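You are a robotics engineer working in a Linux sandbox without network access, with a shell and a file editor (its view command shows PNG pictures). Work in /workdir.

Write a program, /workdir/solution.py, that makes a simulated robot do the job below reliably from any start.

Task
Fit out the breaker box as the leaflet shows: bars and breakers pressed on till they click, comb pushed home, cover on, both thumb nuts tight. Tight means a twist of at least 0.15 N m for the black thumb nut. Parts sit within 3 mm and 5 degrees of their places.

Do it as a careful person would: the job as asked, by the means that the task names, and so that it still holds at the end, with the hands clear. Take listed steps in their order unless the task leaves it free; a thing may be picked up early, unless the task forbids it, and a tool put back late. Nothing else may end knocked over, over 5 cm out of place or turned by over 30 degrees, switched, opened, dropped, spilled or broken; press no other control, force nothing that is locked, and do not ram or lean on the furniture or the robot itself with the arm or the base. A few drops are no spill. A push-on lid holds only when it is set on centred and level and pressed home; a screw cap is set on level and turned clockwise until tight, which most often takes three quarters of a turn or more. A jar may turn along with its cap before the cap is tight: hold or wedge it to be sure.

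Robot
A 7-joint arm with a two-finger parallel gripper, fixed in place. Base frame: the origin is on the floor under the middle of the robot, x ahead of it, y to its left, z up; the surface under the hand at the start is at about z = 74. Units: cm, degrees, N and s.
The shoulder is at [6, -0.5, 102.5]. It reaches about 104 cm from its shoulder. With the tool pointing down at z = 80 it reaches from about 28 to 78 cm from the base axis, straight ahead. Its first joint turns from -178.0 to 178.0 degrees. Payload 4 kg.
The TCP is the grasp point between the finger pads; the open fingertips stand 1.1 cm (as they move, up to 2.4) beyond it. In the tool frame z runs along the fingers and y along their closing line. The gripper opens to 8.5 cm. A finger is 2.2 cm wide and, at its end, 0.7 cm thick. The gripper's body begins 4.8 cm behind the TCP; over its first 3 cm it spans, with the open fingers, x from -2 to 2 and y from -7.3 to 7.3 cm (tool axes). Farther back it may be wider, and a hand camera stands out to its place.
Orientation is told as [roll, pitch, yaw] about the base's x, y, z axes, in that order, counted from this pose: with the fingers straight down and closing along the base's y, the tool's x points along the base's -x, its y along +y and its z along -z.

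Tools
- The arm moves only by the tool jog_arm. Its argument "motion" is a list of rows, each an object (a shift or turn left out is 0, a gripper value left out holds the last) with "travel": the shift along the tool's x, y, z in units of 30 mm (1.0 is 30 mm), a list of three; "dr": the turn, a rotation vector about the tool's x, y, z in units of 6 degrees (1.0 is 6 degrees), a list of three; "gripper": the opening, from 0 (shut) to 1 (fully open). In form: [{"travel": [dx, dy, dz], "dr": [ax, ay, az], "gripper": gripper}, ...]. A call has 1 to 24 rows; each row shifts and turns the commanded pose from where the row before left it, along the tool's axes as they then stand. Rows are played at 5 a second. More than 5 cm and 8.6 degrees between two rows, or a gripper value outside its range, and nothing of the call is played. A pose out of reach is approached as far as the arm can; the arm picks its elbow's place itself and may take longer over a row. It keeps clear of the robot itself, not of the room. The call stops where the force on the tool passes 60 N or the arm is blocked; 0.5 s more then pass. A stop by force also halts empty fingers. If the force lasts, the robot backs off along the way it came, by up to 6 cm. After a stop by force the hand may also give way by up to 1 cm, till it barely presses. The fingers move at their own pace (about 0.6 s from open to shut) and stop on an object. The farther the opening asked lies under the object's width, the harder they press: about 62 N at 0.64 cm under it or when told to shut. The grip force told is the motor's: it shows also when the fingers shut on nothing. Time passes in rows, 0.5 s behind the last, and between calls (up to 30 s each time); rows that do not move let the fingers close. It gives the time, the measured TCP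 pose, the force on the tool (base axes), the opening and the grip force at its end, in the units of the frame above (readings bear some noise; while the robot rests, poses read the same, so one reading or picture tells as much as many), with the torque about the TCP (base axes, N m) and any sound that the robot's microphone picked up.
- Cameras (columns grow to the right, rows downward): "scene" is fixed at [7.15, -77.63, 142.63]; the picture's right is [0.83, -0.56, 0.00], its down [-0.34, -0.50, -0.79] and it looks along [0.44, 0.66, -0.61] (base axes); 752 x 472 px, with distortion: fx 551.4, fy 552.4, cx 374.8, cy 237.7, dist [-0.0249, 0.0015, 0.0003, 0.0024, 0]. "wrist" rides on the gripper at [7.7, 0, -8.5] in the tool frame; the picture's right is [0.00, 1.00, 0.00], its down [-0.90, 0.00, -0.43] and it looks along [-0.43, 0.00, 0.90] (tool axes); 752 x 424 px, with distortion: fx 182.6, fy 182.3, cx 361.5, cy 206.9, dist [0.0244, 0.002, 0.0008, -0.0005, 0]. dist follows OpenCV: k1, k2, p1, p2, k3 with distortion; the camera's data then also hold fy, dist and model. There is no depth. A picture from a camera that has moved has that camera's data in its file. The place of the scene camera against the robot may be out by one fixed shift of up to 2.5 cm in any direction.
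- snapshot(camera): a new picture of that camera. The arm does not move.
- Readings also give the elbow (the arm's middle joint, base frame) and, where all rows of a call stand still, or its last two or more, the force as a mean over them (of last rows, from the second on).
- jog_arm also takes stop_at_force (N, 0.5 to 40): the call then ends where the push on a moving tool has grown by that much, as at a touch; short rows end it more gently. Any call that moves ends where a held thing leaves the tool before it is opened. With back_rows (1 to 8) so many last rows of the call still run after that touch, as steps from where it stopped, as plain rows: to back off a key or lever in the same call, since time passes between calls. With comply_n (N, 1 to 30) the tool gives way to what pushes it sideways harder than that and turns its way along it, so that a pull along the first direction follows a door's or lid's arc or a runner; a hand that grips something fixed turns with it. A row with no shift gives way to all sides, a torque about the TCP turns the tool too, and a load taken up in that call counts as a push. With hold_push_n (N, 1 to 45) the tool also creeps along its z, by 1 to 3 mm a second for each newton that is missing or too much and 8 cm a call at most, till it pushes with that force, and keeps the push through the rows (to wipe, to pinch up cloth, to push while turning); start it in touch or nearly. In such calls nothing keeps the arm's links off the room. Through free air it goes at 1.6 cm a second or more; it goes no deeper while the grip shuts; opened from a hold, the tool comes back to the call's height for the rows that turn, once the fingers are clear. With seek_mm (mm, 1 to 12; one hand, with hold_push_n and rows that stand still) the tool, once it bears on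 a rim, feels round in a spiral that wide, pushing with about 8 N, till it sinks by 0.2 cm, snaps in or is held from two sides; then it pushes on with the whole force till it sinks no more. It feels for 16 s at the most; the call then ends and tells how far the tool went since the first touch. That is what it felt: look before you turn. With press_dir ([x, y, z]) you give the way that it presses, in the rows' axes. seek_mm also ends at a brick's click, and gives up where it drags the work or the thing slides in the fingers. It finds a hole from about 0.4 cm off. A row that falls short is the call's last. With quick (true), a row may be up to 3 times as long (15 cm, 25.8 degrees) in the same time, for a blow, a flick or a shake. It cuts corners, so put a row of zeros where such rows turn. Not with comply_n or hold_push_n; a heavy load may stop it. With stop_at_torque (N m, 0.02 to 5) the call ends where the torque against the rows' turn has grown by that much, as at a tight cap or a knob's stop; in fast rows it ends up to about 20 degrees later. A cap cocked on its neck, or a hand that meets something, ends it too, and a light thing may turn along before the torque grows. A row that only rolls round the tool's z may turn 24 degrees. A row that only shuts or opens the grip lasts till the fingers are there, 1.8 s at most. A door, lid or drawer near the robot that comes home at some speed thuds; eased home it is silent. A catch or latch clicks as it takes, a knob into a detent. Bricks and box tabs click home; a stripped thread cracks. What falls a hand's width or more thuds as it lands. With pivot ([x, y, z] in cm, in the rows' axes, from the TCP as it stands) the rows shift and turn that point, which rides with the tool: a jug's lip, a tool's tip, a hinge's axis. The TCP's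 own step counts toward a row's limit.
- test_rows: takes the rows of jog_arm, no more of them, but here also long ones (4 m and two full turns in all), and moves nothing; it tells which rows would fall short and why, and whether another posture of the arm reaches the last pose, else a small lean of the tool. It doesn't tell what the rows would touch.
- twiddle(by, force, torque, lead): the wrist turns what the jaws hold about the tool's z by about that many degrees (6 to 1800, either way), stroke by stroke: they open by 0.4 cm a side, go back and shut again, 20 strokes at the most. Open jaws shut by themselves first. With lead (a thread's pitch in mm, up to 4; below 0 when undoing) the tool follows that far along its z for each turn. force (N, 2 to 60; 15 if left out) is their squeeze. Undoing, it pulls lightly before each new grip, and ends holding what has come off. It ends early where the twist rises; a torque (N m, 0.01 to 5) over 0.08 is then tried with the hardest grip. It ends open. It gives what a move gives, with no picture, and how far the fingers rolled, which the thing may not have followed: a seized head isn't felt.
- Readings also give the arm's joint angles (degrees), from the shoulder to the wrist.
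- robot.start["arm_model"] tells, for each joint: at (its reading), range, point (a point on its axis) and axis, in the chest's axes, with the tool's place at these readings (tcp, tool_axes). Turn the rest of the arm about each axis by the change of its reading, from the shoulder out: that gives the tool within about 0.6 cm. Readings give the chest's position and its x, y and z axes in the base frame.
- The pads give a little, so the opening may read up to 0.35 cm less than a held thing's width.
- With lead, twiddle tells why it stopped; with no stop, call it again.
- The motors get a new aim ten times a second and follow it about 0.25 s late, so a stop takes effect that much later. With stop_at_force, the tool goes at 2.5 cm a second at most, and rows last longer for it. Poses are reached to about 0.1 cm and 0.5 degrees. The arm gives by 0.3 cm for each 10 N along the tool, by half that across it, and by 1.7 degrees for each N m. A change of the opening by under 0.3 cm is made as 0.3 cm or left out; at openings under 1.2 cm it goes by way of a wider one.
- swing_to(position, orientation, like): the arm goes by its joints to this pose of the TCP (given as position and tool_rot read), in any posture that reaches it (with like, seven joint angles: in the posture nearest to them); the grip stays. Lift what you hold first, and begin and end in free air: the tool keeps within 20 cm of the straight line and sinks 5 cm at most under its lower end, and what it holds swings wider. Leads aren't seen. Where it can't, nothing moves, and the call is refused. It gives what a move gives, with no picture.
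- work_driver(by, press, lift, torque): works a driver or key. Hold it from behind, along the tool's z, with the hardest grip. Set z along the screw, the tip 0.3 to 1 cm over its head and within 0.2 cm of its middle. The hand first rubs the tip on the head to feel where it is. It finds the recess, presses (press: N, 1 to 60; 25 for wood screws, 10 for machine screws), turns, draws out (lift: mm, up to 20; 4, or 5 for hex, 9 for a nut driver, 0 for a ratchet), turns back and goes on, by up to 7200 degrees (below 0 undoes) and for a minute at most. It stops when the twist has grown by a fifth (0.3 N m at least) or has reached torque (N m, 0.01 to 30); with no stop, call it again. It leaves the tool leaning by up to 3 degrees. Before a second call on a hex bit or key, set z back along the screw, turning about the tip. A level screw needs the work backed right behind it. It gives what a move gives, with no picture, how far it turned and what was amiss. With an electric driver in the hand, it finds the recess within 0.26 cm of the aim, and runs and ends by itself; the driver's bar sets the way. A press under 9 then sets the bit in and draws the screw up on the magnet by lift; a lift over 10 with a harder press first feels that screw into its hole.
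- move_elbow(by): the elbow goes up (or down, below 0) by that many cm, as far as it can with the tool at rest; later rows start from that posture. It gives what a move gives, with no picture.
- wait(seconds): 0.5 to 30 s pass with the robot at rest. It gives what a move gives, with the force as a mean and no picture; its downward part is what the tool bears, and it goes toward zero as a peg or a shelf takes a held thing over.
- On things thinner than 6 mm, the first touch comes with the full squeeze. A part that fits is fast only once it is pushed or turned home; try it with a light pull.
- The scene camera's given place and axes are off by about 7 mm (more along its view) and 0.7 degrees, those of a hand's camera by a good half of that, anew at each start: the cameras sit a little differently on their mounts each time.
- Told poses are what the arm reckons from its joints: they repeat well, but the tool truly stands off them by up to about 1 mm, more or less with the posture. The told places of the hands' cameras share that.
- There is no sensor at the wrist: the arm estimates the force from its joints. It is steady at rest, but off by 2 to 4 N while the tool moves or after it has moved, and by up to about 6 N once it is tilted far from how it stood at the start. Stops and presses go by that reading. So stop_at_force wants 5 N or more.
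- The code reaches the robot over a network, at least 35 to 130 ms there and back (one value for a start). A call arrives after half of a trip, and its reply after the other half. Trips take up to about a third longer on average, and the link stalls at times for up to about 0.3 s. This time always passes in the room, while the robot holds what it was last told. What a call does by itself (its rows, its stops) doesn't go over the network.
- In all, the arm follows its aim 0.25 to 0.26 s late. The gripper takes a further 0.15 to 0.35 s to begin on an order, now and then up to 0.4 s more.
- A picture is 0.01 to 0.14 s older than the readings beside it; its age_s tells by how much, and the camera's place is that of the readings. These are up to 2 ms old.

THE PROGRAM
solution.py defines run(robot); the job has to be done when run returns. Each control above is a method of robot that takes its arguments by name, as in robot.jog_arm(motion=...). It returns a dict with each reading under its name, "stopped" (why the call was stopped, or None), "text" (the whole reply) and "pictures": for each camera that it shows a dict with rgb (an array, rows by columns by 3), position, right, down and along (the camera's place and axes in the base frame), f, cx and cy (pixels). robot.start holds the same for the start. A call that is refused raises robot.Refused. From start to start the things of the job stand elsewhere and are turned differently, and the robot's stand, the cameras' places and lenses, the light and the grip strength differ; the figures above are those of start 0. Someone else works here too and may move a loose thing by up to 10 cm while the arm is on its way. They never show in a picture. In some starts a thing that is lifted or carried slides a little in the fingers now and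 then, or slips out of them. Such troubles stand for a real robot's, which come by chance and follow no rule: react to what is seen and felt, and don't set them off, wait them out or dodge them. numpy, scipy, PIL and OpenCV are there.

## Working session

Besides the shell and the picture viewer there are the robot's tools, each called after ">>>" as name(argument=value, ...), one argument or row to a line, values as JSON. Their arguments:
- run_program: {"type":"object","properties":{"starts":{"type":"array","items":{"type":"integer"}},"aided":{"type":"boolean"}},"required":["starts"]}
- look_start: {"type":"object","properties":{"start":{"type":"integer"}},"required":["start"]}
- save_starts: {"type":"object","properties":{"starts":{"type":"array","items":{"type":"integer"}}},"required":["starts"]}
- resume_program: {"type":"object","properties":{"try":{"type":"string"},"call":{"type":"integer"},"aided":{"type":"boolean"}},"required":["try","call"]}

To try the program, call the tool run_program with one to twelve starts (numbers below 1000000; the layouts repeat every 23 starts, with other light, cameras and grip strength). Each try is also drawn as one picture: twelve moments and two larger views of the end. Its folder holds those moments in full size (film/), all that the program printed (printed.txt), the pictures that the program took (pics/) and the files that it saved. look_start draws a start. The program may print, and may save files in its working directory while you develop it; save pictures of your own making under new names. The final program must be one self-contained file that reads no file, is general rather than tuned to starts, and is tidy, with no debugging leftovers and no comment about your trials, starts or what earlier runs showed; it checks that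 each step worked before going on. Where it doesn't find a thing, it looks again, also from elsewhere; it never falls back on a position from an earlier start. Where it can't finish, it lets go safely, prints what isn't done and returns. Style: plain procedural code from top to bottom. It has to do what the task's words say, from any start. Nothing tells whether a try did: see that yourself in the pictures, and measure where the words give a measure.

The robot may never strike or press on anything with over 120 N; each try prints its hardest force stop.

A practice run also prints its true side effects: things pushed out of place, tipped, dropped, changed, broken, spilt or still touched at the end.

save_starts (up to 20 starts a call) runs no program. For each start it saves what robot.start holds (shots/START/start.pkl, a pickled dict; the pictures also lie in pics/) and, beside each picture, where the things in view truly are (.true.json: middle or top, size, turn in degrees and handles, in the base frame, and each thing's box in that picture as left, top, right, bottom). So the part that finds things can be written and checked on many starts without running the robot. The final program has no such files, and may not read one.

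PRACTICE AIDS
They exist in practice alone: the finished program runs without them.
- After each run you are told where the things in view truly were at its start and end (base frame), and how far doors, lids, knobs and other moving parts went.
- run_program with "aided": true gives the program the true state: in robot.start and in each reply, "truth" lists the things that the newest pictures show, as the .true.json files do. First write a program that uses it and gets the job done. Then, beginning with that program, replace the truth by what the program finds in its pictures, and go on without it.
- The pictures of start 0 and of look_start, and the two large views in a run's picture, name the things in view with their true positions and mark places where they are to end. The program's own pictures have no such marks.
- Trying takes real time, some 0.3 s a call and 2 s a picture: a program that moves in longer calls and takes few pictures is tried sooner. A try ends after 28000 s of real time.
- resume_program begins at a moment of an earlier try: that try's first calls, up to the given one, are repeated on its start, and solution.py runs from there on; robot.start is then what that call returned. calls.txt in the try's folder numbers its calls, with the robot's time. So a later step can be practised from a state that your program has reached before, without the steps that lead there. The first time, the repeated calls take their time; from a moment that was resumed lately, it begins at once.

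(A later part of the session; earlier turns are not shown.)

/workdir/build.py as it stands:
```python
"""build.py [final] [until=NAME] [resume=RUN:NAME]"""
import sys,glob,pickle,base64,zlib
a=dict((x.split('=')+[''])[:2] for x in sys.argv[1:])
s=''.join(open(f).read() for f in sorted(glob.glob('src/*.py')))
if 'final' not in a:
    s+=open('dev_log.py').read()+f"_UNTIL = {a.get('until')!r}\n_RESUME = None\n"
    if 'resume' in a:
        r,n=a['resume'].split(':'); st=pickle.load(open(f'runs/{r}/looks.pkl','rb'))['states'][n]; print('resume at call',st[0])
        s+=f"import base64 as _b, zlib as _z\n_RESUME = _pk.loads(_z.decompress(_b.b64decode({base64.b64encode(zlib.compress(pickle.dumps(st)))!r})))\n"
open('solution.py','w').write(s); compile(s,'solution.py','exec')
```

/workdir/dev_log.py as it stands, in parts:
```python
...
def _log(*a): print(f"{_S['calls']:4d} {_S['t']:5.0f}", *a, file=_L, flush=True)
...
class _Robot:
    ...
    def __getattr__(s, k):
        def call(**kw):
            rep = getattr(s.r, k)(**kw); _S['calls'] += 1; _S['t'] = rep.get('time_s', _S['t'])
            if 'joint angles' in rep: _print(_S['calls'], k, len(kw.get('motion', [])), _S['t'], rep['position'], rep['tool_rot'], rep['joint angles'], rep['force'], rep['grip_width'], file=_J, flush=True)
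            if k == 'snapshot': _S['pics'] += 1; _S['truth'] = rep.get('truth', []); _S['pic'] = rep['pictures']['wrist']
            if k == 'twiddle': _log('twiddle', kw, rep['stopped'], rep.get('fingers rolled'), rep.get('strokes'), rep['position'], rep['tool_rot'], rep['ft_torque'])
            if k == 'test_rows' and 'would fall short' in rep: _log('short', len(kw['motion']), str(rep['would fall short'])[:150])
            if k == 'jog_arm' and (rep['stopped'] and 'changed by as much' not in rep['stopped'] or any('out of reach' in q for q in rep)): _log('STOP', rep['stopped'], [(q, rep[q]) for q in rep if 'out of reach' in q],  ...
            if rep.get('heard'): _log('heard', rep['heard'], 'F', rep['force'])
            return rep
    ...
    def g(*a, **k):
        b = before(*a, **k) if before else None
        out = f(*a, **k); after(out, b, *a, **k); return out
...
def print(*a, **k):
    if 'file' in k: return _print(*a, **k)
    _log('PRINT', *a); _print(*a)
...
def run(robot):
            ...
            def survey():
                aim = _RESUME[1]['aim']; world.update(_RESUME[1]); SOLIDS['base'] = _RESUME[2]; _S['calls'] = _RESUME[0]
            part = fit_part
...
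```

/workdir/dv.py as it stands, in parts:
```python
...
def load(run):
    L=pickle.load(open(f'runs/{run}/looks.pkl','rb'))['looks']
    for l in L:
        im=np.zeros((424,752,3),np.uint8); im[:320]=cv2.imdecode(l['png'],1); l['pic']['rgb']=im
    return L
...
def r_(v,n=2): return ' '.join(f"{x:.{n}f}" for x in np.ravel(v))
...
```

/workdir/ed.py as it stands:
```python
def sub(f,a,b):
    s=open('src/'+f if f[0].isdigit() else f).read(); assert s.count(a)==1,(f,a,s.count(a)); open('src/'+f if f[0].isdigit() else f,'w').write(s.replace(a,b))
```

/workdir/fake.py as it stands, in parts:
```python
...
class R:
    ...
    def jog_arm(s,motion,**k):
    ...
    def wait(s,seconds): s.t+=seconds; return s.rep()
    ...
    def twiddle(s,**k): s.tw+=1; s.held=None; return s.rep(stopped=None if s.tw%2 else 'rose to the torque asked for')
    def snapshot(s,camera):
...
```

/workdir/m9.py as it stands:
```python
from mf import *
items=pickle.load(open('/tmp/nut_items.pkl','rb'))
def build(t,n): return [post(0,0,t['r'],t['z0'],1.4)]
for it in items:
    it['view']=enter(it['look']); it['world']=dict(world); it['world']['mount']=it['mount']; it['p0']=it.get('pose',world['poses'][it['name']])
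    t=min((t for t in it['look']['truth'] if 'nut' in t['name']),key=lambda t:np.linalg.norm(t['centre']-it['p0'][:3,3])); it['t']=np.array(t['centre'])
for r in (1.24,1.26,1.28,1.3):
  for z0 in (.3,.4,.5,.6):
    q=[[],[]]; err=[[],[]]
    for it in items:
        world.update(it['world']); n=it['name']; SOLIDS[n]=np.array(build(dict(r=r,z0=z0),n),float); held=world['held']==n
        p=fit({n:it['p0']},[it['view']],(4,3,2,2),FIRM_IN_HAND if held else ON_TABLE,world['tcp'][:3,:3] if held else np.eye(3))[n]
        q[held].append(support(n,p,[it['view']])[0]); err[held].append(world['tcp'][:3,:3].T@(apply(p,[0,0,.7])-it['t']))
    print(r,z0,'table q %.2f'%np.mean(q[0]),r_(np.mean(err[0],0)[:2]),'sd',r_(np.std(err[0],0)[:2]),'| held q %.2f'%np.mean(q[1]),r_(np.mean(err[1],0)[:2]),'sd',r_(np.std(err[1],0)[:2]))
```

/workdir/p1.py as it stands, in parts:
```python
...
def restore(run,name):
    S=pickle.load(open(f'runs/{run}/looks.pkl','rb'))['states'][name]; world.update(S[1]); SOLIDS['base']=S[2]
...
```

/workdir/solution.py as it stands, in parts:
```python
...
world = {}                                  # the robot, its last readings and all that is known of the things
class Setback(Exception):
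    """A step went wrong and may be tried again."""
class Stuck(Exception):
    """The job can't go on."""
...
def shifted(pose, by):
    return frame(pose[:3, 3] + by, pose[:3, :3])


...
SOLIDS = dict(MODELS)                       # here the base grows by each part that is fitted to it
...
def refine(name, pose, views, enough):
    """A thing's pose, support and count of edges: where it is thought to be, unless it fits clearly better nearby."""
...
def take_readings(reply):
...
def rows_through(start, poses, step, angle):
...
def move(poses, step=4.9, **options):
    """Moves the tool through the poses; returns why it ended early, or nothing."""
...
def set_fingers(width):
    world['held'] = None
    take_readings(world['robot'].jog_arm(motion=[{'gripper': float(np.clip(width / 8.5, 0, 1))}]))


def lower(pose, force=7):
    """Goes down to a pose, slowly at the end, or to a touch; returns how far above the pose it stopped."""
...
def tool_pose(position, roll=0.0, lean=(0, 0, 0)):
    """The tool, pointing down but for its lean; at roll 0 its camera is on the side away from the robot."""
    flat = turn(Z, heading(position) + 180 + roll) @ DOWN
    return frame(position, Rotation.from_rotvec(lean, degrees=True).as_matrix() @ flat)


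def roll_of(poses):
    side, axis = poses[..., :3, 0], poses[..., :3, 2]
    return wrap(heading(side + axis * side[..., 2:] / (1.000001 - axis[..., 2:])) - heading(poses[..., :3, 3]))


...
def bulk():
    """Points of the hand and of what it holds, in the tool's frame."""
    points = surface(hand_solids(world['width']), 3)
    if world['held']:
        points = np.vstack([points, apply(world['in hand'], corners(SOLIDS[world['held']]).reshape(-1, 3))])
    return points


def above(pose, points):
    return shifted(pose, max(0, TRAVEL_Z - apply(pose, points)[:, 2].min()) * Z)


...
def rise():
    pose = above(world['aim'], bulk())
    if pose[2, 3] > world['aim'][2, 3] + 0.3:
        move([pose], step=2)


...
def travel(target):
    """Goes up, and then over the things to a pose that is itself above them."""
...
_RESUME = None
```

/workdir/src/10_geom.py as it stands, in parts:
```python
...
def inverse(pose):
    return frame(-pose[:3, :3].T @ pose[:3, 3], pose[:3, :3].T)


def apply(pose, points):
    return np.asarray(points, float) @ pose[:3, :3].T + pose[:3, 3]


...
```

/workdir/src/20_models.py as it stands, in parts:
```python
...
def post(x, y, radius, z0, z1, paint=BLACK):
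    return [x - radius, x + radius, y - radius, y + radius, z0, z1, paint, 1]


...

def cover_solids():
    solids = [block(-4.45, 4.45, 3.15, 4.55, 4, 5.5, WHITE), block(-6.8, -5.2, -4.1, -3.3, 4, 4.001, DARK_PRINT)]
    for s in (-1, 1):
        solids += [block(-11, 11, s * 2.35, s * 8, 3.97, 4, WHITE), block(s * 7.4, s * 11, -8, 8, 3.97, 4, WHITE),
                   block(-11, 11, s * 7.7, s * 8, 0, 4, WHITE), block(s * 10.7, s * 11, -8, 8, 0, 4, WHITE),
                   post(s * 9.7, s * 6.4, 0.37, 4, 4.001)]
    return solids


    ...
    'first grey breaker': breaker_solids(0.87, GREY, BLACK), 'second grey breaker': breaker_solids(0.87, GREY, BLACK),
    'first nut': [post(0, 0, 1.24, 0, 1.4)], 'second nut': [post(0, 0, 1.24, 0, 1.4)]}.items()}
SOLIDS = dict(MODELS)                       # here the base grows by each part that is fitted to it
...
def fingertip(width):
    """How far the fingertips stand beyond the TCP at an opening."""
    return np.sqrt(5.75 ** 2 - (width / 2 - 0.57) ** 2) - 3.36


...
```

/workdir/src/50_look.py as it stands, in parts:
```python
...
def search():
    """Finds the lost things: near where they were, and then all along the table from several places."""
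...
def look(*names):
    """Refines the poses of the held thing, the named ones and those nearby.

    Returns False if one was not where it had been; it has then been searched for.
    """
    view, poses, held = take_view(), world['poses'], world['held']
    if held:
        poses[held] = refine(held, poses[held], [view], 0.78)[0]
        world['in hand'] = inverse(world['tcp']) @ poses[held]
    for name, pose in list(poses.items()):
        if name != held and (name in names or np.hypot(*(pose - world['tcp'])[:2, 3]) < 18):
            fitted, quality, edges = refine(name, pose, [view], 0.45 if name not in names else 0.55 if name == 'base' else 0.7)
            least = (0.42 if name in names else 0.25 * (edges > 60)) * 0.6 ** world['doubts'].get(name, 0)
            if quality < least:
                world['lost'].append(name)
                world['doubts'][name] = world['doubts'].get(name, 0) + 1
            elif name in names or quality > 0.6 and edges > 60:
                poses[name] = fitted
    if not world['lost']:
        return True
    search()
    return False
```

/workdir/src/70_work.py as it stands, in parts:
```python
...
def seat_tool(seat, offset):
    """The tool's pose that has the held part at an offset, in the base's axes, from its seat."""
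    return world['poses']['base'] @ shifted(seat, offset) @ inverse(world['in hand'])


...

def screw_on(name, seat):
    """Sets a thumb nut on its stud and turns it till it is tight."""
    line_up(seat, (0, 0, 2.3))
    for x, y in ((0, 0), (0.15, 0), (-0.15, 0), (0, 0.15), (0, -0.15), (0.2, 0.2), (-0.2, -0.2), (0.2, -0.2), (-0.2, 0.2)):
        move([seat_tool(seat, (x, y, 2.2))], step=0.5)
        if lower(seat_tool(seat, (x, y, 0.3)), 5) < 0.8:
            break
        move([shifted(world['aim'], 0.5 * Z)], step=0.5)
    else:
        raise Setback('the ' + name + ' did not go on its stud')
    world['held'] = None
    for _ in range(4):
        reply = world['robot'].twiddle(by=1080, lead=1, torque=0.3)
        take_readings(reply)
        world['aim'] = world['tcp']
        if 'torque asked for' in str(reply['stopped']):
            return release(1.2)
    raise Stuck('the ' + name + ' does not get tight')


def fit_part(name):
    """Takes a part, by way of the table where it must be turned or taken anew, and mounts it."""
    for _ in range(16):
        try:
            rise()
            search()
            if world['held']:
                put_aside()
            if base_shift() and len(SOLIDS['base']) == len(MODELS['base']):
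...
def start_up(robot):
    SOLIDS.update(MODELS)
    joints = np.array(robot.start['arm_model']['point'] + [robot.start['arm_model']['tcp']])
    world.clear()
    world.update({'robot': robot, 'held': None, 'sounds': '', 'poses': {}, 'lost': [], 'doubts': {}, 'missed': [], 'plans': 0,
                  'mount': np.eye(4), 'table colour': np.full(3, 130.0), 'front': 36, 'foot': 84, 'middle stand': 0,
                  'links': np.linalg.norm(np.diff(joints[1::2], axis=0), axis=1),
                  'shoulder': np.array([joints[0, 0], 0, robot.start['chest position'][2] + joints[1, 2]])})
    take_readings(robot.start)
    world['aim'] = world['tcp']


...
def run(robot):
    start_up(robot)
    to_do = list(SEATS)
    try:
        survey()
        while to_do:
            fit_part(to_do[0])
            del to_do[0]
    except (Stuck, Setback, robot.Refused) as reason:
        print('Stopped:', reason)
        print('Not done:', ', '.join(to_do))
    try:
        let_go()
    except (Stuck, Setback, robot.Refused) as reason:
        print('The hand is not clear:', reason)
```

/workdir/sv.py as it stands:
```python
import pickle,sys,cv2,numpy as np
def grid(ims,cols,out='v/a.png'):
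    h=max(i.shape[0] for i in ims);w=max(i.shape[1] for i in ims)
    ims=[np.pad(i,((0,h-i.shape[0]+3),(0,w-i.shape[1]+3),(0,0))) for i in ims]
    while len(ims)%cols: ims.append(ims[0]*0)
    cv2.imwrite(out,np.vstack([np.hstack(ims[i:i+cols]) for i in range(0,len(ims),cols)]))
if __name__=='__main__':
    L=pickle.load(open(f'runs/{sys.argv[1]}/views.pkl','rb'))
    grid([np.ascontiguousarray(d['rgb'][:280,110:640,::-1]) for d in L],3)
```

```bash
cd /workdir && sed -n '80,88p' runs/025_start1/joints.txt | cut -c1-220; sed -n '83,88p' runs/025_start1/calls.txt | cut -c1-700; ls runs/025_start1/film; export OMP_NUM_THREADS=1; python - <<'E'
from dv import *
L=load('025_start1')
for i in (17,18,19,20,21,22):
    l=L[i]; print(i,l['call'],[(t['centre'],t.get('tilt')) for t in l['truth'] if 'blue' in t['name']], r_(l['world']['tcp'][:3,3]), l['world']['front'])
grid([np.ascontiguousarray(L[i]['pic']['rgb'][:320,:,::-1]) for i in (17,18,19,20,21,22)],2)
E
```

```text
111 jog_arm 4 182.4 [57.93, 33.49, 92.95] [-0.1, 12.9, -179.5] [25.8, 41.6, -20.5, 71.6, 24.9, 60.7, -50.5] [-1.3, -3.2, 0.8] 0.0
112 wait 0 183.5 [57.92, 33.45, 93.04] [-0.1, 12.9, -180.0] [25.8, 41.5, -20.4, 71.5, 24.9, 60.8, -50.9] [-0.2, -1.6, 0.5] 0.0
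114 jog_arm 4 185.0 [57.99, 49.0, 93.0] [0.1, 13.0, 180.0] [42.1, 58.2, -19.2, 36.9, 26.9, 79.1, -54.8] [-1.1, -1.1, 0.4] 0.0
115 wait 0 186.1 [58.0, 48.96, 93.02] [-0.1, 13.1, 179.9] [41.9, 57.9, -19.2, 37.4, 26.8, 78.6, -54.9] [-1.9, -1.7, 0.5] 0.0
117 jog_arm 2 192.4 [56.57, 56.05, 89.11] [-0.1, 13.1, 179.9] [50.2, 71.2, -17.1, 14.2, 26.8, 87.5, -54.2] [0.9, -0.3, 0.1] 0.0
118 wait 0 193.5 [56.57, 56.05, 89.08] [-0.1, 13.1, 179.9] [50.2, 71.1, -17.1, 14.5, 26.8, 87.3, -54.3] [1.2, -0.6, 0.7] 0.0
120 jog_arm 4 195.9 [57.95, 42.16, 89.02] [-0.1, 13.1, 179.9] [34.5, 51.2, -19.7, 59.6, 27.6, 63.8, -56.9] [-0.9, -1.2, -0.2] 0.0
121 wait 0 197.0 [58.01, 42.2, 89.0] [-0.1, 13.0, 179.9] [34.6, 51.4, -19.7, 59.3, 27.6, 64.0, -56.8] [-0.9, -1.1, -0.7] 0.0
123 jog_arm 4 198.7 [58.06, 26.6, 89.03] [-0.1, 13.2, 179.9] [18.5, 39.4, -20.2, 84.0, 26.2, 49.8, -48.8] [0.0, -0.7, 1.4] 0.0
83 148.7 s wait
84 148.8 s snapshot
85 151.7 s jog_arm
86 152.9 s jog_arm
87 155.2 s jog_arm
88 156.2 s wait
00_0s.png
01_19s.png
02_40s.png
03_57s.png
04_70s.png
05_94s.png
06_107s.png
07_128s.png
08_144s.png
09_178s.png
10_203s.png
11_236s.png
17 77 [([59.8, -24.6, 74.7], 90)] 60.89 -20.46 85.24 53.350000000000065
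18 84 [([58.3, -24.4, 84.5], 1)] 56.87 -25.31 85.53 53.350000000000065
19 89 [([92.4, 14.2, 1.1], 180)] 58.08 -32.49 92.97 53.350000000000065
20 92 [([92.4, 14.2, 1.1], 180)] 58.05 -24.48 92.95 53.350000000000065
21 95 [([92.4, 14.2, 1.1], 180)] 58.01 -16.45 92.94 53.350000000000065
22 98 [([92.4, 14.2, 1.1], 180)] 58.16 -43.97 92.89 53.350000000000065
```

View /workdir/v/a.png

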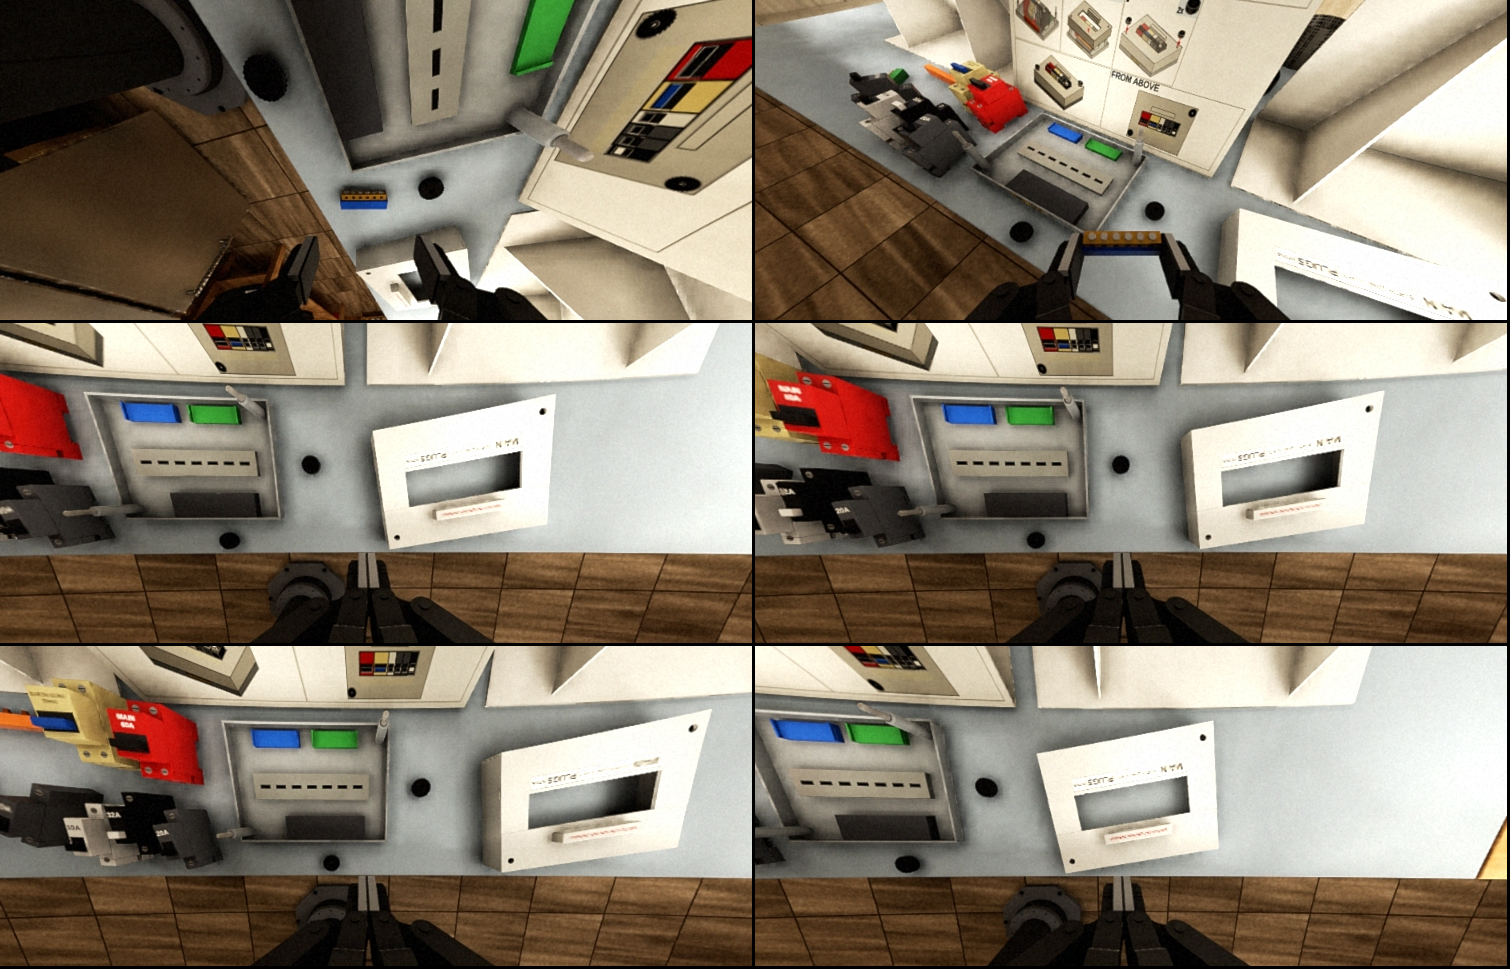

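```bash
cd /workdir && python - <<'E'
import glob,re
n=0;tot={}
for f in sorted(glob.glob('runs/02[0-9]_start*/log.txt')):
    L=open(f).read().split('\n'); g=None; k=0
    for i,l in enumerate(L):
        if ' GRIP ' in l: g=l
        if ' shut ' in l and g and float(l.split()[-1])>.3:
            k+=1; key=(re.search(r'GRIP (?:\w+ )*?(\w+) w([\d.]+)',g).groups(), 'tilt' if int(re.search(r' t(\d+)',g).group(1))>20 else 'up'); tot[key]=tot.get(key,0)+1
        if 'slipped' in l:
            print(f[5:-8],'grip#',k,g[:100]); print('     ',L[i-2][:90]); print('     ',L[i-1][:170])
            for m in L[i+1:i+5]:
                if 'find' in m or 'heard' in m: print('     ',m[:100])
print(tot)
E
```

```text
023_start23 grip# 4  109   174 GRIP green bar w2.2 at 61 23 77 t0 r47 > 62 28 77 t0 r36
       131   219 STOP stopped in row 10: the held thing left the tool; the commanded pose is now
       131   219 heard thud F [0.7, -0.2, 0.1]
       140   226 find green bar q0.78 58.8 26.3 75.1 up 0 0 1 yaw -43
024_start13 grip# 1   47    65 GRIP blue bar w5.6 at 54 27 76 t0 r58 > 54 29 76 t0 r107
        56   101 STOP stopped in row 7: the held thing left the tool; the commanded pose is now 
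        56   101 heard thud F [-1.0, -0.8, 0.6]
        68   116 find blue bar q0.87 57.4 25.9 74.7 up -0 1 0 yaw -95
024_start20 grip# 11  242   412 GRIP earth leakage unit w4.5 at 66 31 81 t0 r80 > seat t0 r100
       249   423 shut 4.49
       250   424 STOP stopped in row 5: the held thing left the tool; the commanded pose is now the measured one [] [65.84, 30.89, 89.65] [22.5, 60.6, -17.9, 36.0, 15.7, 85.0, 
       259   434 find earth leakage unit q0.87 62.5 29.5 77.6 up -0 0 1 yaw -66
025_start1 grip# 3   73   130 GRIP blue bar w5.6 at 60 -23 76 t35 r96 > 57 -25 76 t55 r54
        84   149 look#18 True blue bar* q0.88/108 d[-0.07 -0.12 0.17 /-0.0 -0.1 -0.0] err[0.18 -
        85   152 STOP stopped in row 2: the held thing left the tool; the commanded pose is now the measured one [] [56.73, -25.34, 79.58] [-87.5, 78.3, -63.1, 98.6, 16.7, 21.4
        86   153 heard thud, thud F [-2.5, 2.1, -1.4]
        95   161 find blue bar q0.35 54.4 -39.5 74.7 up 0 1 0 yaw -90
       116   186 find blue bar q0.34 54.5 -41.0 74.7 up 0 1 -0 yaw -90
025_start13 grip# 14  341   546 GRIP black breaker w4.5 at 57 18 81 t0 r75 > seat t0 r100
       348   556 shut 4.48
       349   557 STOP stopped in row 5: the held thing left the tool; the commanded pose is now the measured one [] [57.03, 17.98, 88.22] [8.5, 41.2, -19.2, 80.2, 14.5, 60.6, 6
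       358   566 find black breaker q0.87 56.6 23.2 74.9 up 1 -0 0 yaw -75Traceback (most recent call last):
  File "<stdin>", line 7, in <module>
ValueError: could not convert string to float: '0.16]'
```

```bash
cd /workdir && cat > slips.py <<'E'
import glob,re,sys
tot={}
for f in sorted(glob.glob(sys.argv[1])):
    L=open(f).read().split('\n'); g=None; k=0
    for i,l in enumerate(L):
        if ' GRIP ' in l: g=l
        m=re.search(r' shut ([\d.]+)$',l)
        if m and g and float(m.group(1))>.3:
            k+=1; key=' '.join(re.search(r'GRIP (?:\w+ )*?(\w+) w([\d.]+)',g).groups())+(' tilt' if int(re.search(r' t(\d+)',g).group(1))>20 else ''); tot[key]=tot.get(key,0)+1
        if 'slipped' in l and len(sys.argv)<3:
            print(f[5:-8],'grip#',k,g[11:100]); print('     ',next(x for x in L[i::-1] if 'STOP' in x or 'GRIP' in x)[:140].replace('the commanded pose is now the measured one',''))
            for m in L[i+1:i+4]:
                if 'find' in m: print('     ',m[:100])
print(tot)
E
python slips.py 'runs/025_start[345]*/log.txt'; python slips.py 'runs/02[0-9]_start*/log.txt' x; sed -n '/===== green bar/,/===== main/p' runs/025_start38/log.txt | cut -c1-200; grep -h -E "PRINT|pop" runs/025*/log.txt | grep -v nut | cut -c1-120
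```

```text
025_start38 grip# 5 GRIP green bar w1.4 at 56 43 77 t0 r-7 > seat t0 r102
       154   270 STOP stopped in row 4: the held thing left the tool;  [] [58.65, 31.8, 86.36] [19.1, 53
       163   279 find green bar q0.90 58.6 36.4 74.7 up 0 1 0 yaw 37
025_start41 grip# 7 GRIP main switch w4.5 at 62 17 81 t0 r81 > seat t0 r84
       187   310 STOP stopped in row 2: the held thing left the tool;  [] [58.5, 6.13, 86.38] [-18.1, 48
       196   319 find main switch q0.14 42.3 -2.2 75.8 up -1 0 -0 yaw 70
       217   345 find main switch q0.17 65.2 40.7 75.8 up 1 -0 -0 yaw -29
{'bar 5.6 tilt': 19, 'bar 1.4': 19, 'bar 2.2': 5, 'switch 4.5': 10, 'unit 4.5': 10, 'breaker 4.5': 33, 'comb 1.3': 7, 'cover 1.4': 7, 'nut 2.5': 32, 'bar 5.6': 5, 'unit 4.5 tilt': 3, 'cover 1.4 tilt': 1, 'switch 4.5 tilt': 1, 'comb 1.3 tilt': 1}
{'bar 5.6': 20, 'bar 5.6 tilt': 58, 'bar 1.4': 59, 'bar 2.2': 19, 'base 3.5': 4, 'bar 2.2 tilt': 3, 'switch 4.5': 24, 'unit 4.5': 26, 'breaker 4.5': 83, 'comb 1.2': 67, 'unit 4.5 tilt': 8, 'switch 3.5': 1, 'unit 3.5': 3, 'switch 4.5 tilt': 2, 'breaker 4.5 tilt': 1, 'comb 1.3': 9, 'cover 1.4': 9, 'nut 2.5': 39, 'cover 1.4 tilt': 1, 'comb 1.3 tilt': 1}
 105   184 ===== green bar
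 107   184 GRIP green bar w5.6 at 67 39 76 t35 r56 > 54 40 76 t55 r98
 112   197 look#21 True green bar q0.70/63 d[-0.04 0.00 -0.06 /-0.0 0.2 -0.0] err[0.01 0.05 0.00 0]
 114   204 lower -0.07 F -3 -2 -1 xy 0.06 -0.02
 115   205 shut 0.0
 116   207 PRINT Trying again: the fingers missed the green bar
 117   208 SEARCH ['green bar']
 126   218 find green bar q0.89 61.4 43.2 74.7 up 0 1 0 yaw -4
 128   218 GRIP green bar w5.6 at 61 42 76 t55 r52 > 57 42 76 t35 r-96
 132   227 look#25 True green bar q0.82/63 d[-0.03 0.00 -0.02 /-0.0 0.3 -0.0] err[0.03 0.14 0.00 1]
 134   234 lower -0.02 F -4 -2 -2 xy 0.01 0.05
 135   236 shut 5.61
 139   244 look#26 True green bar* q0.88/79 d[-0.06 -0.21 0.29 /-1.3 -0.2 0.0] err[-0.10 0.17 0.14 0]
 140   250 lower 0.24 F -2 -1 -0 xy 0.01 0.04
 144   253 GRIP green bar w1.4 at 56 43 77 t0 r-7 > seat t0 r102
 149   260 look#27 True green bar q0.89/95 d[0.03 0.10 0.00 /-0.0 0.0 0.1] err[-0.02 0.10 0.06 0]
 151   266 lower -0.05 F 0 -0 -1 xy -0.01 -0.05
 152   267 shut 1.41
 154   270 STOP stopped in row 4: the held thing left the tool; the commanded pose is now the measured one [] [58.65, 31.8, 86.36] [19.1, 53.7, -28.0, 61.0, 23.8, 70.5, -1.7] [0.3, 0.3, -0.6]
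 154   270 PRINT Trying again: it slipped out of the fingers
 154   270 SEARCH ['green bar']
 163   279 find green bar q0.90 58.6 36.4 74.7 up 0 1 0 yaw 37
 165   279 GRIP green bar w5.6 at 59 36 76 t35 r-84 > 56 39 76 t55 r-50
 169   288 look#31 True green bar q0.92/61 d[-0.04 0.00 -0.04 /-0.0 0.2 0.0] err[0.03 0.13 0.00 -1]
 171   294 lower -0.09 F -2 1 -1 xy -0.01 -0.02
 172   296 shut 5.61
 176   302 look#32 True green bar* q0.92/105 d[0.07 -0.02 0.03 /-0.0 0.1 0.1] err[0.15 0.10 -0.04 0]
 177   307 lower 0.02 F -1 -2 3 xy -0.04 0.05
 181   310 GRIP green bar w1.4 at 58 38 77 t0 r41 > seat t0 r-78
 186   317 look#33 True green bar q0.90/96 d[0.06 0.20 0.00 /-0.0 -0.0 0.3] err[-0.02 0.11 0.06 0]
 188   323 lower -0.03 F -1 -0 0 xy -0.01 -0.02
 189   324 shut 1.41
 194   336 look#34 True green bar* q0.77/87 d[-0.15 -0.00 -0.00 /0.0 -0.0 0.1] err[0.01 0.10 0.15 -0] | base q0.83/271 d[0.04 0.01 0.00 /-0.0 0.0 -0.2] err[0.01 0.03 0.00 0]
 196   342 lower -0.06 F 0 -1 1 xy 0.04 0.05
 198   344 look#35 True green bar* q0.87/79 d[-0.02 -0.03 -0.00 /-0.0 -0.0 -0.1] err[-0.04 0.11 0.19 0] | base q0.80/378 d[-0.01 -0.01 0.00 /-0.0 -0.0 0.0] err[-0.00 0.04 0.00 0]
 202   349 lower 0.65 F -1 -0 0 xy 0.02 0.00
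 203   352 rub z -0.02 F -2 -0 4
 205   354 heard snap F [-9.4, 1.4, 23.0]
 206   355 press True sank 0.10 F -5 0 11 at 3.46 6.20 1.33 /0.1 -0.1 0.0
 208   358 ===== main switch
  85   152 PRINT Trying again: it slipped out of the fingers
 140   214 PRINT Stopped: no way to take the blue bar
 349   557 PRINT Trying again: it slipped out of the fingers
  60   118 PRINT Trying again: the place for the blue bar was not free
 116   207 PRINT Trying again: the fingers missed the green bar
 154   270 PRINT Trying again: it slipped out of the fingers
 187   310 PRINT Trying again: it slipped out of the fingers
 262   398 PRINT Stopped: not found: main switch
```

```bash
cd /workdir && cat > probe.py <<'E'
"""probe.py run lookidx body.py : src + restored state of a look + body"""
import sys,glob,pickle,base64,zlib
run,i,body=sys.argv[1:4]
L=pickle.load(open(f'runs/{run}/looks.pkl','rb'))['looks']; l=L[int(i)]
s=''.join(open(f).read() for f in sorted(glob.glob('src/*.py')))
s+=f"\nimport pickle,base64,zlib\nST,BASE=pickle.loads(zlib.decompress(base64.b64decode({base64.b64encode(zlib.compress(pickle.dumps((l['world'],l['base']))))!r})))\n"
s+="def restore(robot):\n    world.update(ST); world.update(robot=robot,held=None); SOLIDS['base']=BASE; take_readings(robot.wait(seconds=0.5)); world['aim']=world['tcp']\n"
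s+='\n'.join(sys.argv[4:])+'\n'+open(body).read()
open('solution.py','w').write(s); compile(s,'solution.py','exec')
E
cat > b1.py <<'E'
def run(robot):
    restore(robot); w=5.6
    r=robot.jog_arm(motion=[{'gripper': OPEN/8.5}]); take_readings(r); print('grip',r['grip_width'],r['grip_force'])
    start=world['aim']; hover=ST['aim']
    def go(poses,**k):
        rows=rows_through(world['aim'],poses,4.9,8.4); r=robot.jog_arm(motion=rows,**k); take_readings(r); world['aim']=poses[-1]
        print(len(rows),r['time_s'],r['position'],r['grip_width'],r['grip_force'],str(r['stopped'])[:45],r.get('heard')); return r['stopped']
    stop=go([shifted(start,9*Z)]) or go([hover])
    if not stop:
        robot.wait(seconds=0.5); robot.snapshot(camera='wrist')
        stop=go([shifted(hover,-8*Z),shifted(hover,-8.3*Z),shifted(hover,-8.6*Z)],stop_at_force=5)
    for k in range(4):
        r=robot.snapshot(camera='scene'); print(r.get('time_s'),[t['centre'] for t in r['truth'] if 'blue' in t['name']])
    r=robot.wait(seconds=1); print(r.get('heard'),r['grip_width'],r['grip_force'])
E
python probe.py 025_start1 18 b1.py OPEN=0
```

```text
(no output)
```

>>> resume_program(
  try="025_start1",
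  call=79,
  aided=true,
)

```text
start 1: the program ran to its end; ended at 155 s after 12 calls; force stops 0; side effects: cu neutral on the floor; picture: runs/026_start1/film.png
truly, at the start (base frame, cm): breaker box base middle [68.5, -9.0, 77.8], turned -90.0 degrees; orange comb busbar middle [75.0, 29.0, 74.8], turned -93.0 degrees; breaker box cover middle [65.2, -45.8, 76.7], turned 100.0 degrees; red main switch middle [71.9, 8.6, 77.5], turned -94.0 degrees; earth leakage unit middle [73.5, 15.0, 77.5], turned -90.0 degrees; white breaker middle [60.7, 17.4, 77.5], turned -93.0 degrees; grey breaker middle [60.2, 7.7, 77.5], turned -80.0 degrees; grey breaker middle [63.0, 23.8, 77.5], turned -118.0 degrees; black breaker middle [62.2, 12.7, 77.5], turned -89.0 degrees; blue neutral bar middle [56.3, -1.4, 74.7], turned 68.0 degrees; green earth bar middle [68.6, 36.5, 74.7], turned -147.0 degrees; black thumb nut middle [56.0, -11.3, 74.7], turned 175.0 degrees; black thumb nut middle [67.5, -24.9, 74.7], turned 18.0 degrees
truly, at the end (base frame, cm): breaker box base middle [67.5, -9.0, 77.8], turned -90.0 degrees; orange comb busbar middle [75.0, 29.0, 74.8], turned -93.0 degrees; breaker box cover middle [65.2, -45.8, 76.7], turned 100.0 degrees; red main switch middle [71.9, 8.6, 77.5], turned -94.0 degrees; earth leakage unit middle [73.5, 15.0, 77.5], turned -90.0 degrees; white breaker middle [60.7, 17.4, 77.5], turned -93.0 degrees; grey breaker middle [60.2, 7.7, 77.5], turned -80.0 degrees; grey breaker middle [63.0, 23.8, 77.5], turned -118.0 degrees; black breaker middle [62.2, 12.7, 77.5], turned -89.0 degrees; blue neutral bar middle [26.7, -77.5, 1.1], turned -87.0 degrees; green earth bar middle [68.6, 36.5, 74.7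], turned -147.0 degrees; black thumb nut middle [56.0, -11.3, 74.7], turned 175.0 degrees; black thumb nut middle [67.5, -24.9, 74.7], turned 18.0 degrees; leaflet middle [87.4, -9.0, 87.3], turned -90.0 degrees; leaflet middle [87.6, -54.0, 87.3], turned 90.0 degrees
grip 5.6 41.3
2 144.8 [60.1, -23.69, 85.43] 5.6 41.3 None None
12 147.9 [56.79, -25.39, 85.55] 5.6 41.7 None None
4 152.7 [56.83, -25.34, 77.59] 4.38 1.6 stopped in row 2: the held thing left the too thud
None [[39.1, -52.3, 7.9]]
None [[36.3, -61.5, 5.6]]
None [[33.5, -65.2, 9.9]]
None [[30.7, -68.9, 7.8]]
None 0.0 29.6
```

```bash
cd /workdir && ls runs | tail -3 && python probe.py 025_start1 18 b1.py OPEN=5.4
```

```text
025_start5
025_start55
026_start1
```

>>> resume_program(
  try="025_start1",
  call=79,
  aided=true,
)

```text
start 1: the program ran to its end; ended at 155 s after 12 calls; force stops 0; side effects: cu neutral is still touched; picture: runs/027_start1/film.png
truly, at the start (base frame, cm): breaker box base middle [68.5, -9.0, 77.8], turned -90.0 degrees; orange comb busbar middle [75.0, 29.0, 74.8], turned -93.0 degrees; breaker box cover middle [65.2, -45.8, 76.7], turned 100.0 degrees; red main switch middle [71.9, 8.6, 77.5], turned -94.0 degrees; earth leakage unit middle [73.5, 15.0, 77.5], turned -90.0 degrees; white breaker middle [60.7, 17.4, 77.5], turned -93.0 degrees; grey breaker middle [60.2, 7.7, 77.5], turned -80.0 degrees; grey breaker middle [63.0, 23.8, 77.5], turned -118.0 degrees; black breaker middle [62.2, 12.7, 77.5], turned -89.0 degrees; blue neutral bar middle [56.3, -1.4, 74.7], turned 68.0 degrees; green earth bar middle [68.6, 36.5, 74.7], turned -147.0 degrees; black thumb nut middle [56.0, -11.3, 74.7], turned 175.0 degrees; black thumb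 nut middle [67.5, -24.9, 74.7], turned 18.0 degrees
truly, at the end (base frame, cm): breaker box base middle [67.5, -9.0, 77.8], turned -90.0 degrees; orange comb busbar middle [75.0, 29.0, 74.8], turned -93.0 degrees; breaker box cover middle [65.2, -45.8, 76.7], turned 100.0 degrees; red main switch middle [71.9, 8.6, 77.5], turned -94.0 degrees; earth leakage unit middle [73.5, 15.0, 77.5], turned -90.0 degrees; white breaker middle [60.7, 17.4, 77.5], turned -93.0 degrees; grey breaker middle [60.2, 7.7, 77.5], turned -80.0 degrees; grey breaker middle [63.0, 23.8, 77.5], turned -118.0 degrees; black breaker middle [62.2, 12.7, 77.5], turned -89.0 degrees; blue neutral bar middle [58.3, -24.5, 75.9], turned 120.0 degrees; green earth bar middle [68.6, 36.5, 74.7], turned -147.0 degrees; black thumb nut middle [56.0, -11.3, 74.7], turned 175.0 degrees; black thumb nut middle [67.5, -24.9, 74.7], turned 18.0 degrees; leaflet middle [87.4, -9.0, 87.3], turned -90.0 degrees; leaflet middle [87.6, -54.0, 87.3], turned 90.0 degrees
grip 5.6 20.2
2 144.5 [60.11, -23.68, 85.44] 5.6 20.3 None None
12 147.5 [56.82, -25.38, 85.58] 5.6 20.0 None None
4 152.8 [56.84, -25.43, 76.88] 5.6 20.1 None None
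None [[58.3, -24.5, 75.9]]
None [[58.3, -24.5, 75.9]]
None [[58.3, -24.5, 75.9]]
None [[58.3, -24.5, 75.9]]
None 5.6 19.8
```

```bash
cd /workdir && cat > b1.py <<'E'
def run(robot):
    restore(robot); w=5.6
    r=robot.jog_arm(motion=[{'gripper': OPEN/8.5}]); take_readings(r); print('grip',r['time_s'],r['grip_width'],r['grip_force'])
    start=world['aim']; hover=ST['aim']
    def go(poses,**k):
        rows=rows_through(world['aim'],poses,4.9,8.4); r=robot.jog_arm(motion=rows,**k); take_readings(r); world['aim']=poses[-1]
        print(len(rows),r['time_s'],r['position'],r['grip_width'],r['grip_force'],str(r['stopped'])[:45],r.get('heard')); return r['stopped']
    stop=go([shifted(start,9*Z)]) or go([hover])
    for k in range(4):
        if not stop:
            robot.wait(seconds=0.5); r=robot.snapshot(camera='wrist'); print([r_(apply(inverse(world['tcp']),t['centre'])) for t in r['truth'] if 'blue' in t['name']])
            stop=go([shifted(hover,-8*Z),shifted(hover,-8.3*Z),shifted(hover,-8.6*Z)],stop_at_force=5) or go([hover])
    for k in range(3):
        r=robot.snapshot(camera='scene'); print([t['centre'] for t in r['truth'] if 'blue' in t['name']])
    r=robot.wait(seconds=1); print(r.get('heard'),r['grip_width'],r['grip_force'])
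def r_(v): return ' '.join(f'{x:.2f}' for x in v)
E
python probe.py 025_start1 18 b1.py OPEN=5.4
```

```text
(no output)
```

>>> resume_program(
  try="025_start1",
  call=79,
  aided=true,
)

```text
start 1: the program ran to its end; ended at 175 s after 24 calls; force stops 0; side effects: cu neutral is still touched; picture: runs/028_start1/film.png
truly, at the start (base frame, cm): breaker box base middle [68.5, -9.0, 77.8], turned -90.0 degrees; orange comb busbar middle [75.0, 29.0, 74.8], turned -93.0 degrees; breaker box cover middle [65.2, -45.8, 76.7], turned 100.0 degrees; red main switch middle [71.9, 8.6, 77.5], turned -94.0 degrees; earth leakage unit middle [73.5, 15.0, 77.5], turned -90.0 degrees; white breaker middle [60.7, 17.4, 77.5], turned -93.0 degrees; grey breaker middle [60.2, 7.7, 77.5], turned -80.0 degrees; grey breaker middle [63.0, 23.8, 77.5], turned -118.0 degrees; black breaker middle [62.2, 12.7, 77.5], turned -89.0 degrees; blue neutral bar middle [56.3, -1.4, 74.7], turned 68.0 degrees; green earth bar middle [68.6, 36.5, 74.7], turned -147.0 degrees; black thumb nut middle [56.0, -11.3, 74.7], turned 175.0 degrees; black thumb nut middle [67.5, -24.9, 74.7], turned 18.0 degrees
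truly, at the end (base frame, cm): breaker box base middle [67.5, -9.0, 77.8], turned -90.0 degrees; orange comb busbar middle [75.0, 29.0, 74.8], turned -93.0 degrees; breaker box cover middle [65.2, -45.8, 76.7], turned 100.0 degrees; red main switch middle [71.9, 8.6, 77.5], turned -94.0 degrees; earth leakage unit middle [73.5, 15.0, 77.5], turned -90.0 degrees; white breaker middle [60.7, 17.4, 77.5], turned -93.0 degrees; grey breaker middle [60.2, 7.7, 77.5], turned -80.0 degrees; grey breaker middle [63.0, 23.8, 77.5], turned -118.0 degrees; black breaker middle [62.2, 12.7, 77.5], turned -89.0 degrees; blue neutral bar middle [58.2, -24.5, 84.5], turned 120.0 degrees; green earth bar middle [68.6, 36.5, 74.7], turned -147.0 degrees; black thumb nut middle [56.0, -11.3, 74.7], turned 175.0 degrees; black thumb nut middle [67.5, -24.9, 74.7], turned 18.0 degrees; leaflet middle [87.4, -9.0, 87.3], turned -90.0 degrees; leaflet middle [87.6, -54.0, 87.3], turned 90.0 degrees
grip 143.4 5.6 20.2
2 144.5 [60.11, -23.68, 85.44] 5.6 20.3 None None
12 147.5 [56.82, -25.38, 85.58] 5.6 20.0 None None
['0.10 -0.01 2.03']
4 152.8 [56.84, -25.43, 76.88] 5.6 20.1 None None
2 153.9 [56.77, -25.37, 85.56] 5.6 19.8 None None
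['0.10 -0.03 1.98']
4 159.3 [56.82, -25.41, 76.91] 5.6 20.3 None None
2 160.4 [56.8, -25.35, 85.58] 5.6 20.0 None None
['0.11 0.02 2.03']
4 165.8 [56.73, -25.48, 76.91] 5.6 20.0 None None
2 166.7 [56.73, -25.36, 85.51] 5.6 19.8 None None
['0.16 0.01 1.97']
4 172.2 [56.7, -25.49, 76.9] 5.6 19.8 None None
2 173.3 [56.73, -25.47, 85.57] 5.6 20.5 None None
[[58.2, -24.5, 84.5]]
[[58.2, -24.5, 84.5]]
[[58.2, -24.5, 84.5]]
None 5.6 20.3
```

```bash
cd /workdir && python - <<'E'
s=open('b1.py').read()
s=s.replace("    for k in range(4):\n        if not stop:","    for k in range(WAITS):\n        q=robot.wait(seconds=2); r=robot.snapshot(camera='wrist'); print(q['time_s'],q['grip_width'],[r_(apply(inverse(world['tcp']),t['centre'])) for t in r['truth'] if 'blue' in t['name']],q.get('heard'))\n    for k in range(3):\n        if not stop:")
open('b1.py','w').write(s)
E
python probe.py 025_start1 18 b1.py OPEN=0 WAITS=6
```

```text
(no output)
```

>>> resume_program(
  try="025_start1",
  call=79,
  aided=true,
)

```text
start 1: the program ran to its end; ended at 185 s after 32 calls; force stops 0; side effects: cu neutral is still touched; picture: runs/029_start1/film.png
truly, at the start (base frame, cm): breaker box base middle [68.5, -9.0, 77.8], turned -90.0 degrees; orange comb busbar middle [75.0, 29.0, 74.8], turned -93.0 degrees; breaker box cover middle [65.2, -45.8, 76.7], turned 100.0 degrees; red main switch middle [71.9, 8.6, 77.5], turned -94.0 degrees; earth leakage unit middle [73.5, 15.0, 77.5], turned -90.0 degrees; white breaker middle [60.7, 17.4, 77.5], turned -93.0 degrees; grey breaker middle [60.2, 7.7, 77.5], turned -80.0 degrees; grey breaker middle [63.0, 23.8, 77.5], turned -118.0 degrees; black breaker middle [62.2, 12.7, 77.5], turned -89.0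 degrees; blue neutral bar middle [56.3, -1.4, 74.7], turned 68.0 degrees; green earth bar middle [68.6, 36.5, 74.7], turned -147.0 degrees; black thumb nut middle [56.0, -11.3, 74.7], turned 175.0 degrees; black thumb nut middle [67.5, -24.9, 74.7], turned 18.0 degrees
truly, at the end (base frame, cm): breaker box base middle [67.5, -9.0, 77.8], turned -90.0 degrees; orange comb busbar middle [75.0, 29.0, 74.8], turned -93.0 degrees; breaker box cover middle [65.2, -45.8, 76.7], turned 100.0 degrees; red main switch middle [71.9, 8.6, 77.5], turned -94.0 degrees; earth leakage unit middle [73.5, 15.0, 77.5], turned -90.0 degrees; white breaker middle [60.7, 17.4, 77.5], turned -93.0 degrees; grey breaker middle [60.2, 7.7, 77.5], turned -80.0 degrees; grey breaker middle [63.0, 23.8, 77.5], turned -118.0 degrees; black breaker middle [62.2, 12.7, 77.5], turned -89.0 degrees; blue neutral bar middle [58.2, -24.5, 84.5], turned 120.0 degrees; green earth bar middle [68.6, 36.5, 74.7], turned -147.0 degrees; black thumb nut middle [56.0, -11.3, 74.7], turned 175.0 degrees; black thumb nut middle [67.5, -24.9, 74.7], turned 18.0 degrees; leaflet middle [87.4, -9.0, 87.3], turned -90.0 degrees; leaflet middle [87.6, -54.0, 87.3], turned 90.0 degrees
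grip 143.7 5.6 41.3
2 144.8 [60.1, -23.69, 85.43] 5.6 41.3 None None
12 147.9 [56.79, -25.39, 85.55] 5.6 41.7 None None
150.5 5.6 ['0.15 -0.01 2.04'] None
153.2 5.6 ['0.15 -0.01 2.04'] None
155.8 5.6 ['0.15 -0.01 2.04'] None
158.5 5.6 ['0.15 -0.01 2.04'] None
161.1 5.6 ['0.15 -0.01 2.04'] None
163.8 5.6 ['0.15 -0.01 2.04'] None
['0.15 -0.01 2.04']
4 169.3 [56.76, -25.39, 76.93] 5.6 41.4 None None
2 170.4 [56.78, -25.34, 85.57] 5.6 41.6 None None
['0.07 -0.01 1.97']
4 175.7 [56.82, -25.38, 76.92] 5.6 41.2 None None
2 176.8 [56.8, -25.39, 85.57] 5.6 41.4 None None
['0.13 -0.01 2.04']
4 182.2 [56.74, -25.45, 76.87] 5.6 42.2 None None
2 183.3 [56.77, -25.41, 85.57] 5.6 41.9 None None
[[58.2, -24.5, 84.5]]
[[58.2, -24.5, 84.5]]
[[58.2, -24.5, 84.5]]
None 5.6 41.7
```

```bash
cd /workdir && python - <<'E'
from ed import sub
sub('20_models.py',"""    'first nut': [post(0, 0, 1.24, 0, 1.4)], 'second nut': [post(0, 0, 1.24, 0, 1.4)]}.items()}""","""    'first nut': nut_solids(), 'second nut': nut_solids()}.items()}""")
sub('20_models.py',"""def cover_solids():""","""def nut_solids():
    return [post(0, 0, 1.28, 0.48, 1.4), post(0, 0, 0.6, 0, 0.48)]


def cover_solids():""")
sub('50_look.py',"refine(held, poses[held], [view], 0.78)[0]","refine(held, poses[held], [view], 0 if 'nut' in held else 0.78)[0]")
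s=open('src/70_work.py').read()
a=s.index('def screw_on'); b=s.index('def fit_part')
s=s[:a]+'''def tighten(spot):
    """Turns the nut over a spot, given in the base's frame, till it has resisted twice running; True if it did."""
    resisted = 0
    for _ in range(10):
        position = apply(world['poses']['base'], [spot[0], spot[1], 6.4 + fingertip(2.48)])
        set_fingers(3.7)
        move([tool_pose(position, roll_of(world['aim']))], step=0.5)
        reply = world['robot'].twiddle(by=1080, lead=1, torque=0.3)
        take_readings(reply)
        world['aim'] = world['tcp']
        resisted = resisted + 1 if 'torque asked for' in str(reply['stopped']) else 0
        if resisted == 2 or 'nothing' in str(reply['stopped']):
            break
    set_fingers(3.7)
    rise()
    return resisted == 2


def screw_on(name, seat):
    """Lets a thumb nut down over its stud, feeling round for it where needed, and turns it till it is tight."""
    line_up(seat, (0, 0, 2.6))
    for x, y in ((0, 0), (0.15, 0.15), (-0.15, -0.15), (0.15, -0.15), (-0.15, 0.15)):
        move([seat_tool(seat, (x, y, 2.6))], step=0.5)
        goal = seat_tool(seat, (x, y, 0.3))
        if lower(goal, 5) > 1.05:
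            move([world['aim']], hold_push_n=8, seek_mm=5)
            world['aim'] = world['tcp']
        if world['tcp'][2, 3] < goal[2, 3] + 1.05:
            break
        move([shifted(world['aim'], 0.5 * Z)], step=0.5)
    else:
        raise Setback('the ' + name + ' did not go on its stud')
    world['nuts'][name] = apply(inverse(world['poses']['base']), world['poses'][name][:3, 3])
    if not tighten(world['nuts'][name]):
        raise Stuck('the ' + name + ' does not get tight')


def check_nut(name):
    """Tries a nut again, since the cover may have settled under the other one."""
    for _ in range(3):
        tool = tool_pose(apply(world['poses']['base'], np.r_[world['nuts'][name][:2], 6.4 + fingertip(2.48)]))
        travel(above(tool, bulk()))
        if look('base') and lower(tool) < 0.3 and tighten(world['nuts'][name]):
            return
    raise Stuck('the ' + name + ' could not be checked')


'''+s[b:]
s=s.replace("""            del to_do[0]
    except""","""            del to_do[0]
        check_nut('first nut')
    except""").replace("'missed': [], 'plans': 0,","'missed': [], 'nuts': {}, 'plans': 0,")
open('src/70_work.py','w').write(s)
sub('dev_log.py',"aim = _RESUME[1]['aim']; world.update(_RESUME[1]); SOLIDS['base'] = _RESUME[2]; _S['calls'] = _RESUME[0]","world.update(_RESUME[1]); SOLIDS['base'] = _RESUME[2]; _S['calls'] = _RESUME[0]")
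sub('dev_log.py',"            if k == 'test_rows'","            if kw.get('seek_mm'): _log('seek', rep['position'], rep['force'], rep['text'][-330:].replace('\\n', ' | '))\n            if k == 'test_rows'")
E
python build.py resume=025_start31:'first nut' && cat >> solution.py <<'E'
_lu = line_up
def line_up(seat, offset):
    _lu(seat, offset)
    if 'second' in world['held']: world['poses']['base'] = shifted(world['poses']['base'], [0.25, -0.2, 0]); _S['undo'] = 1
E
```

```text
resume at call 398
```

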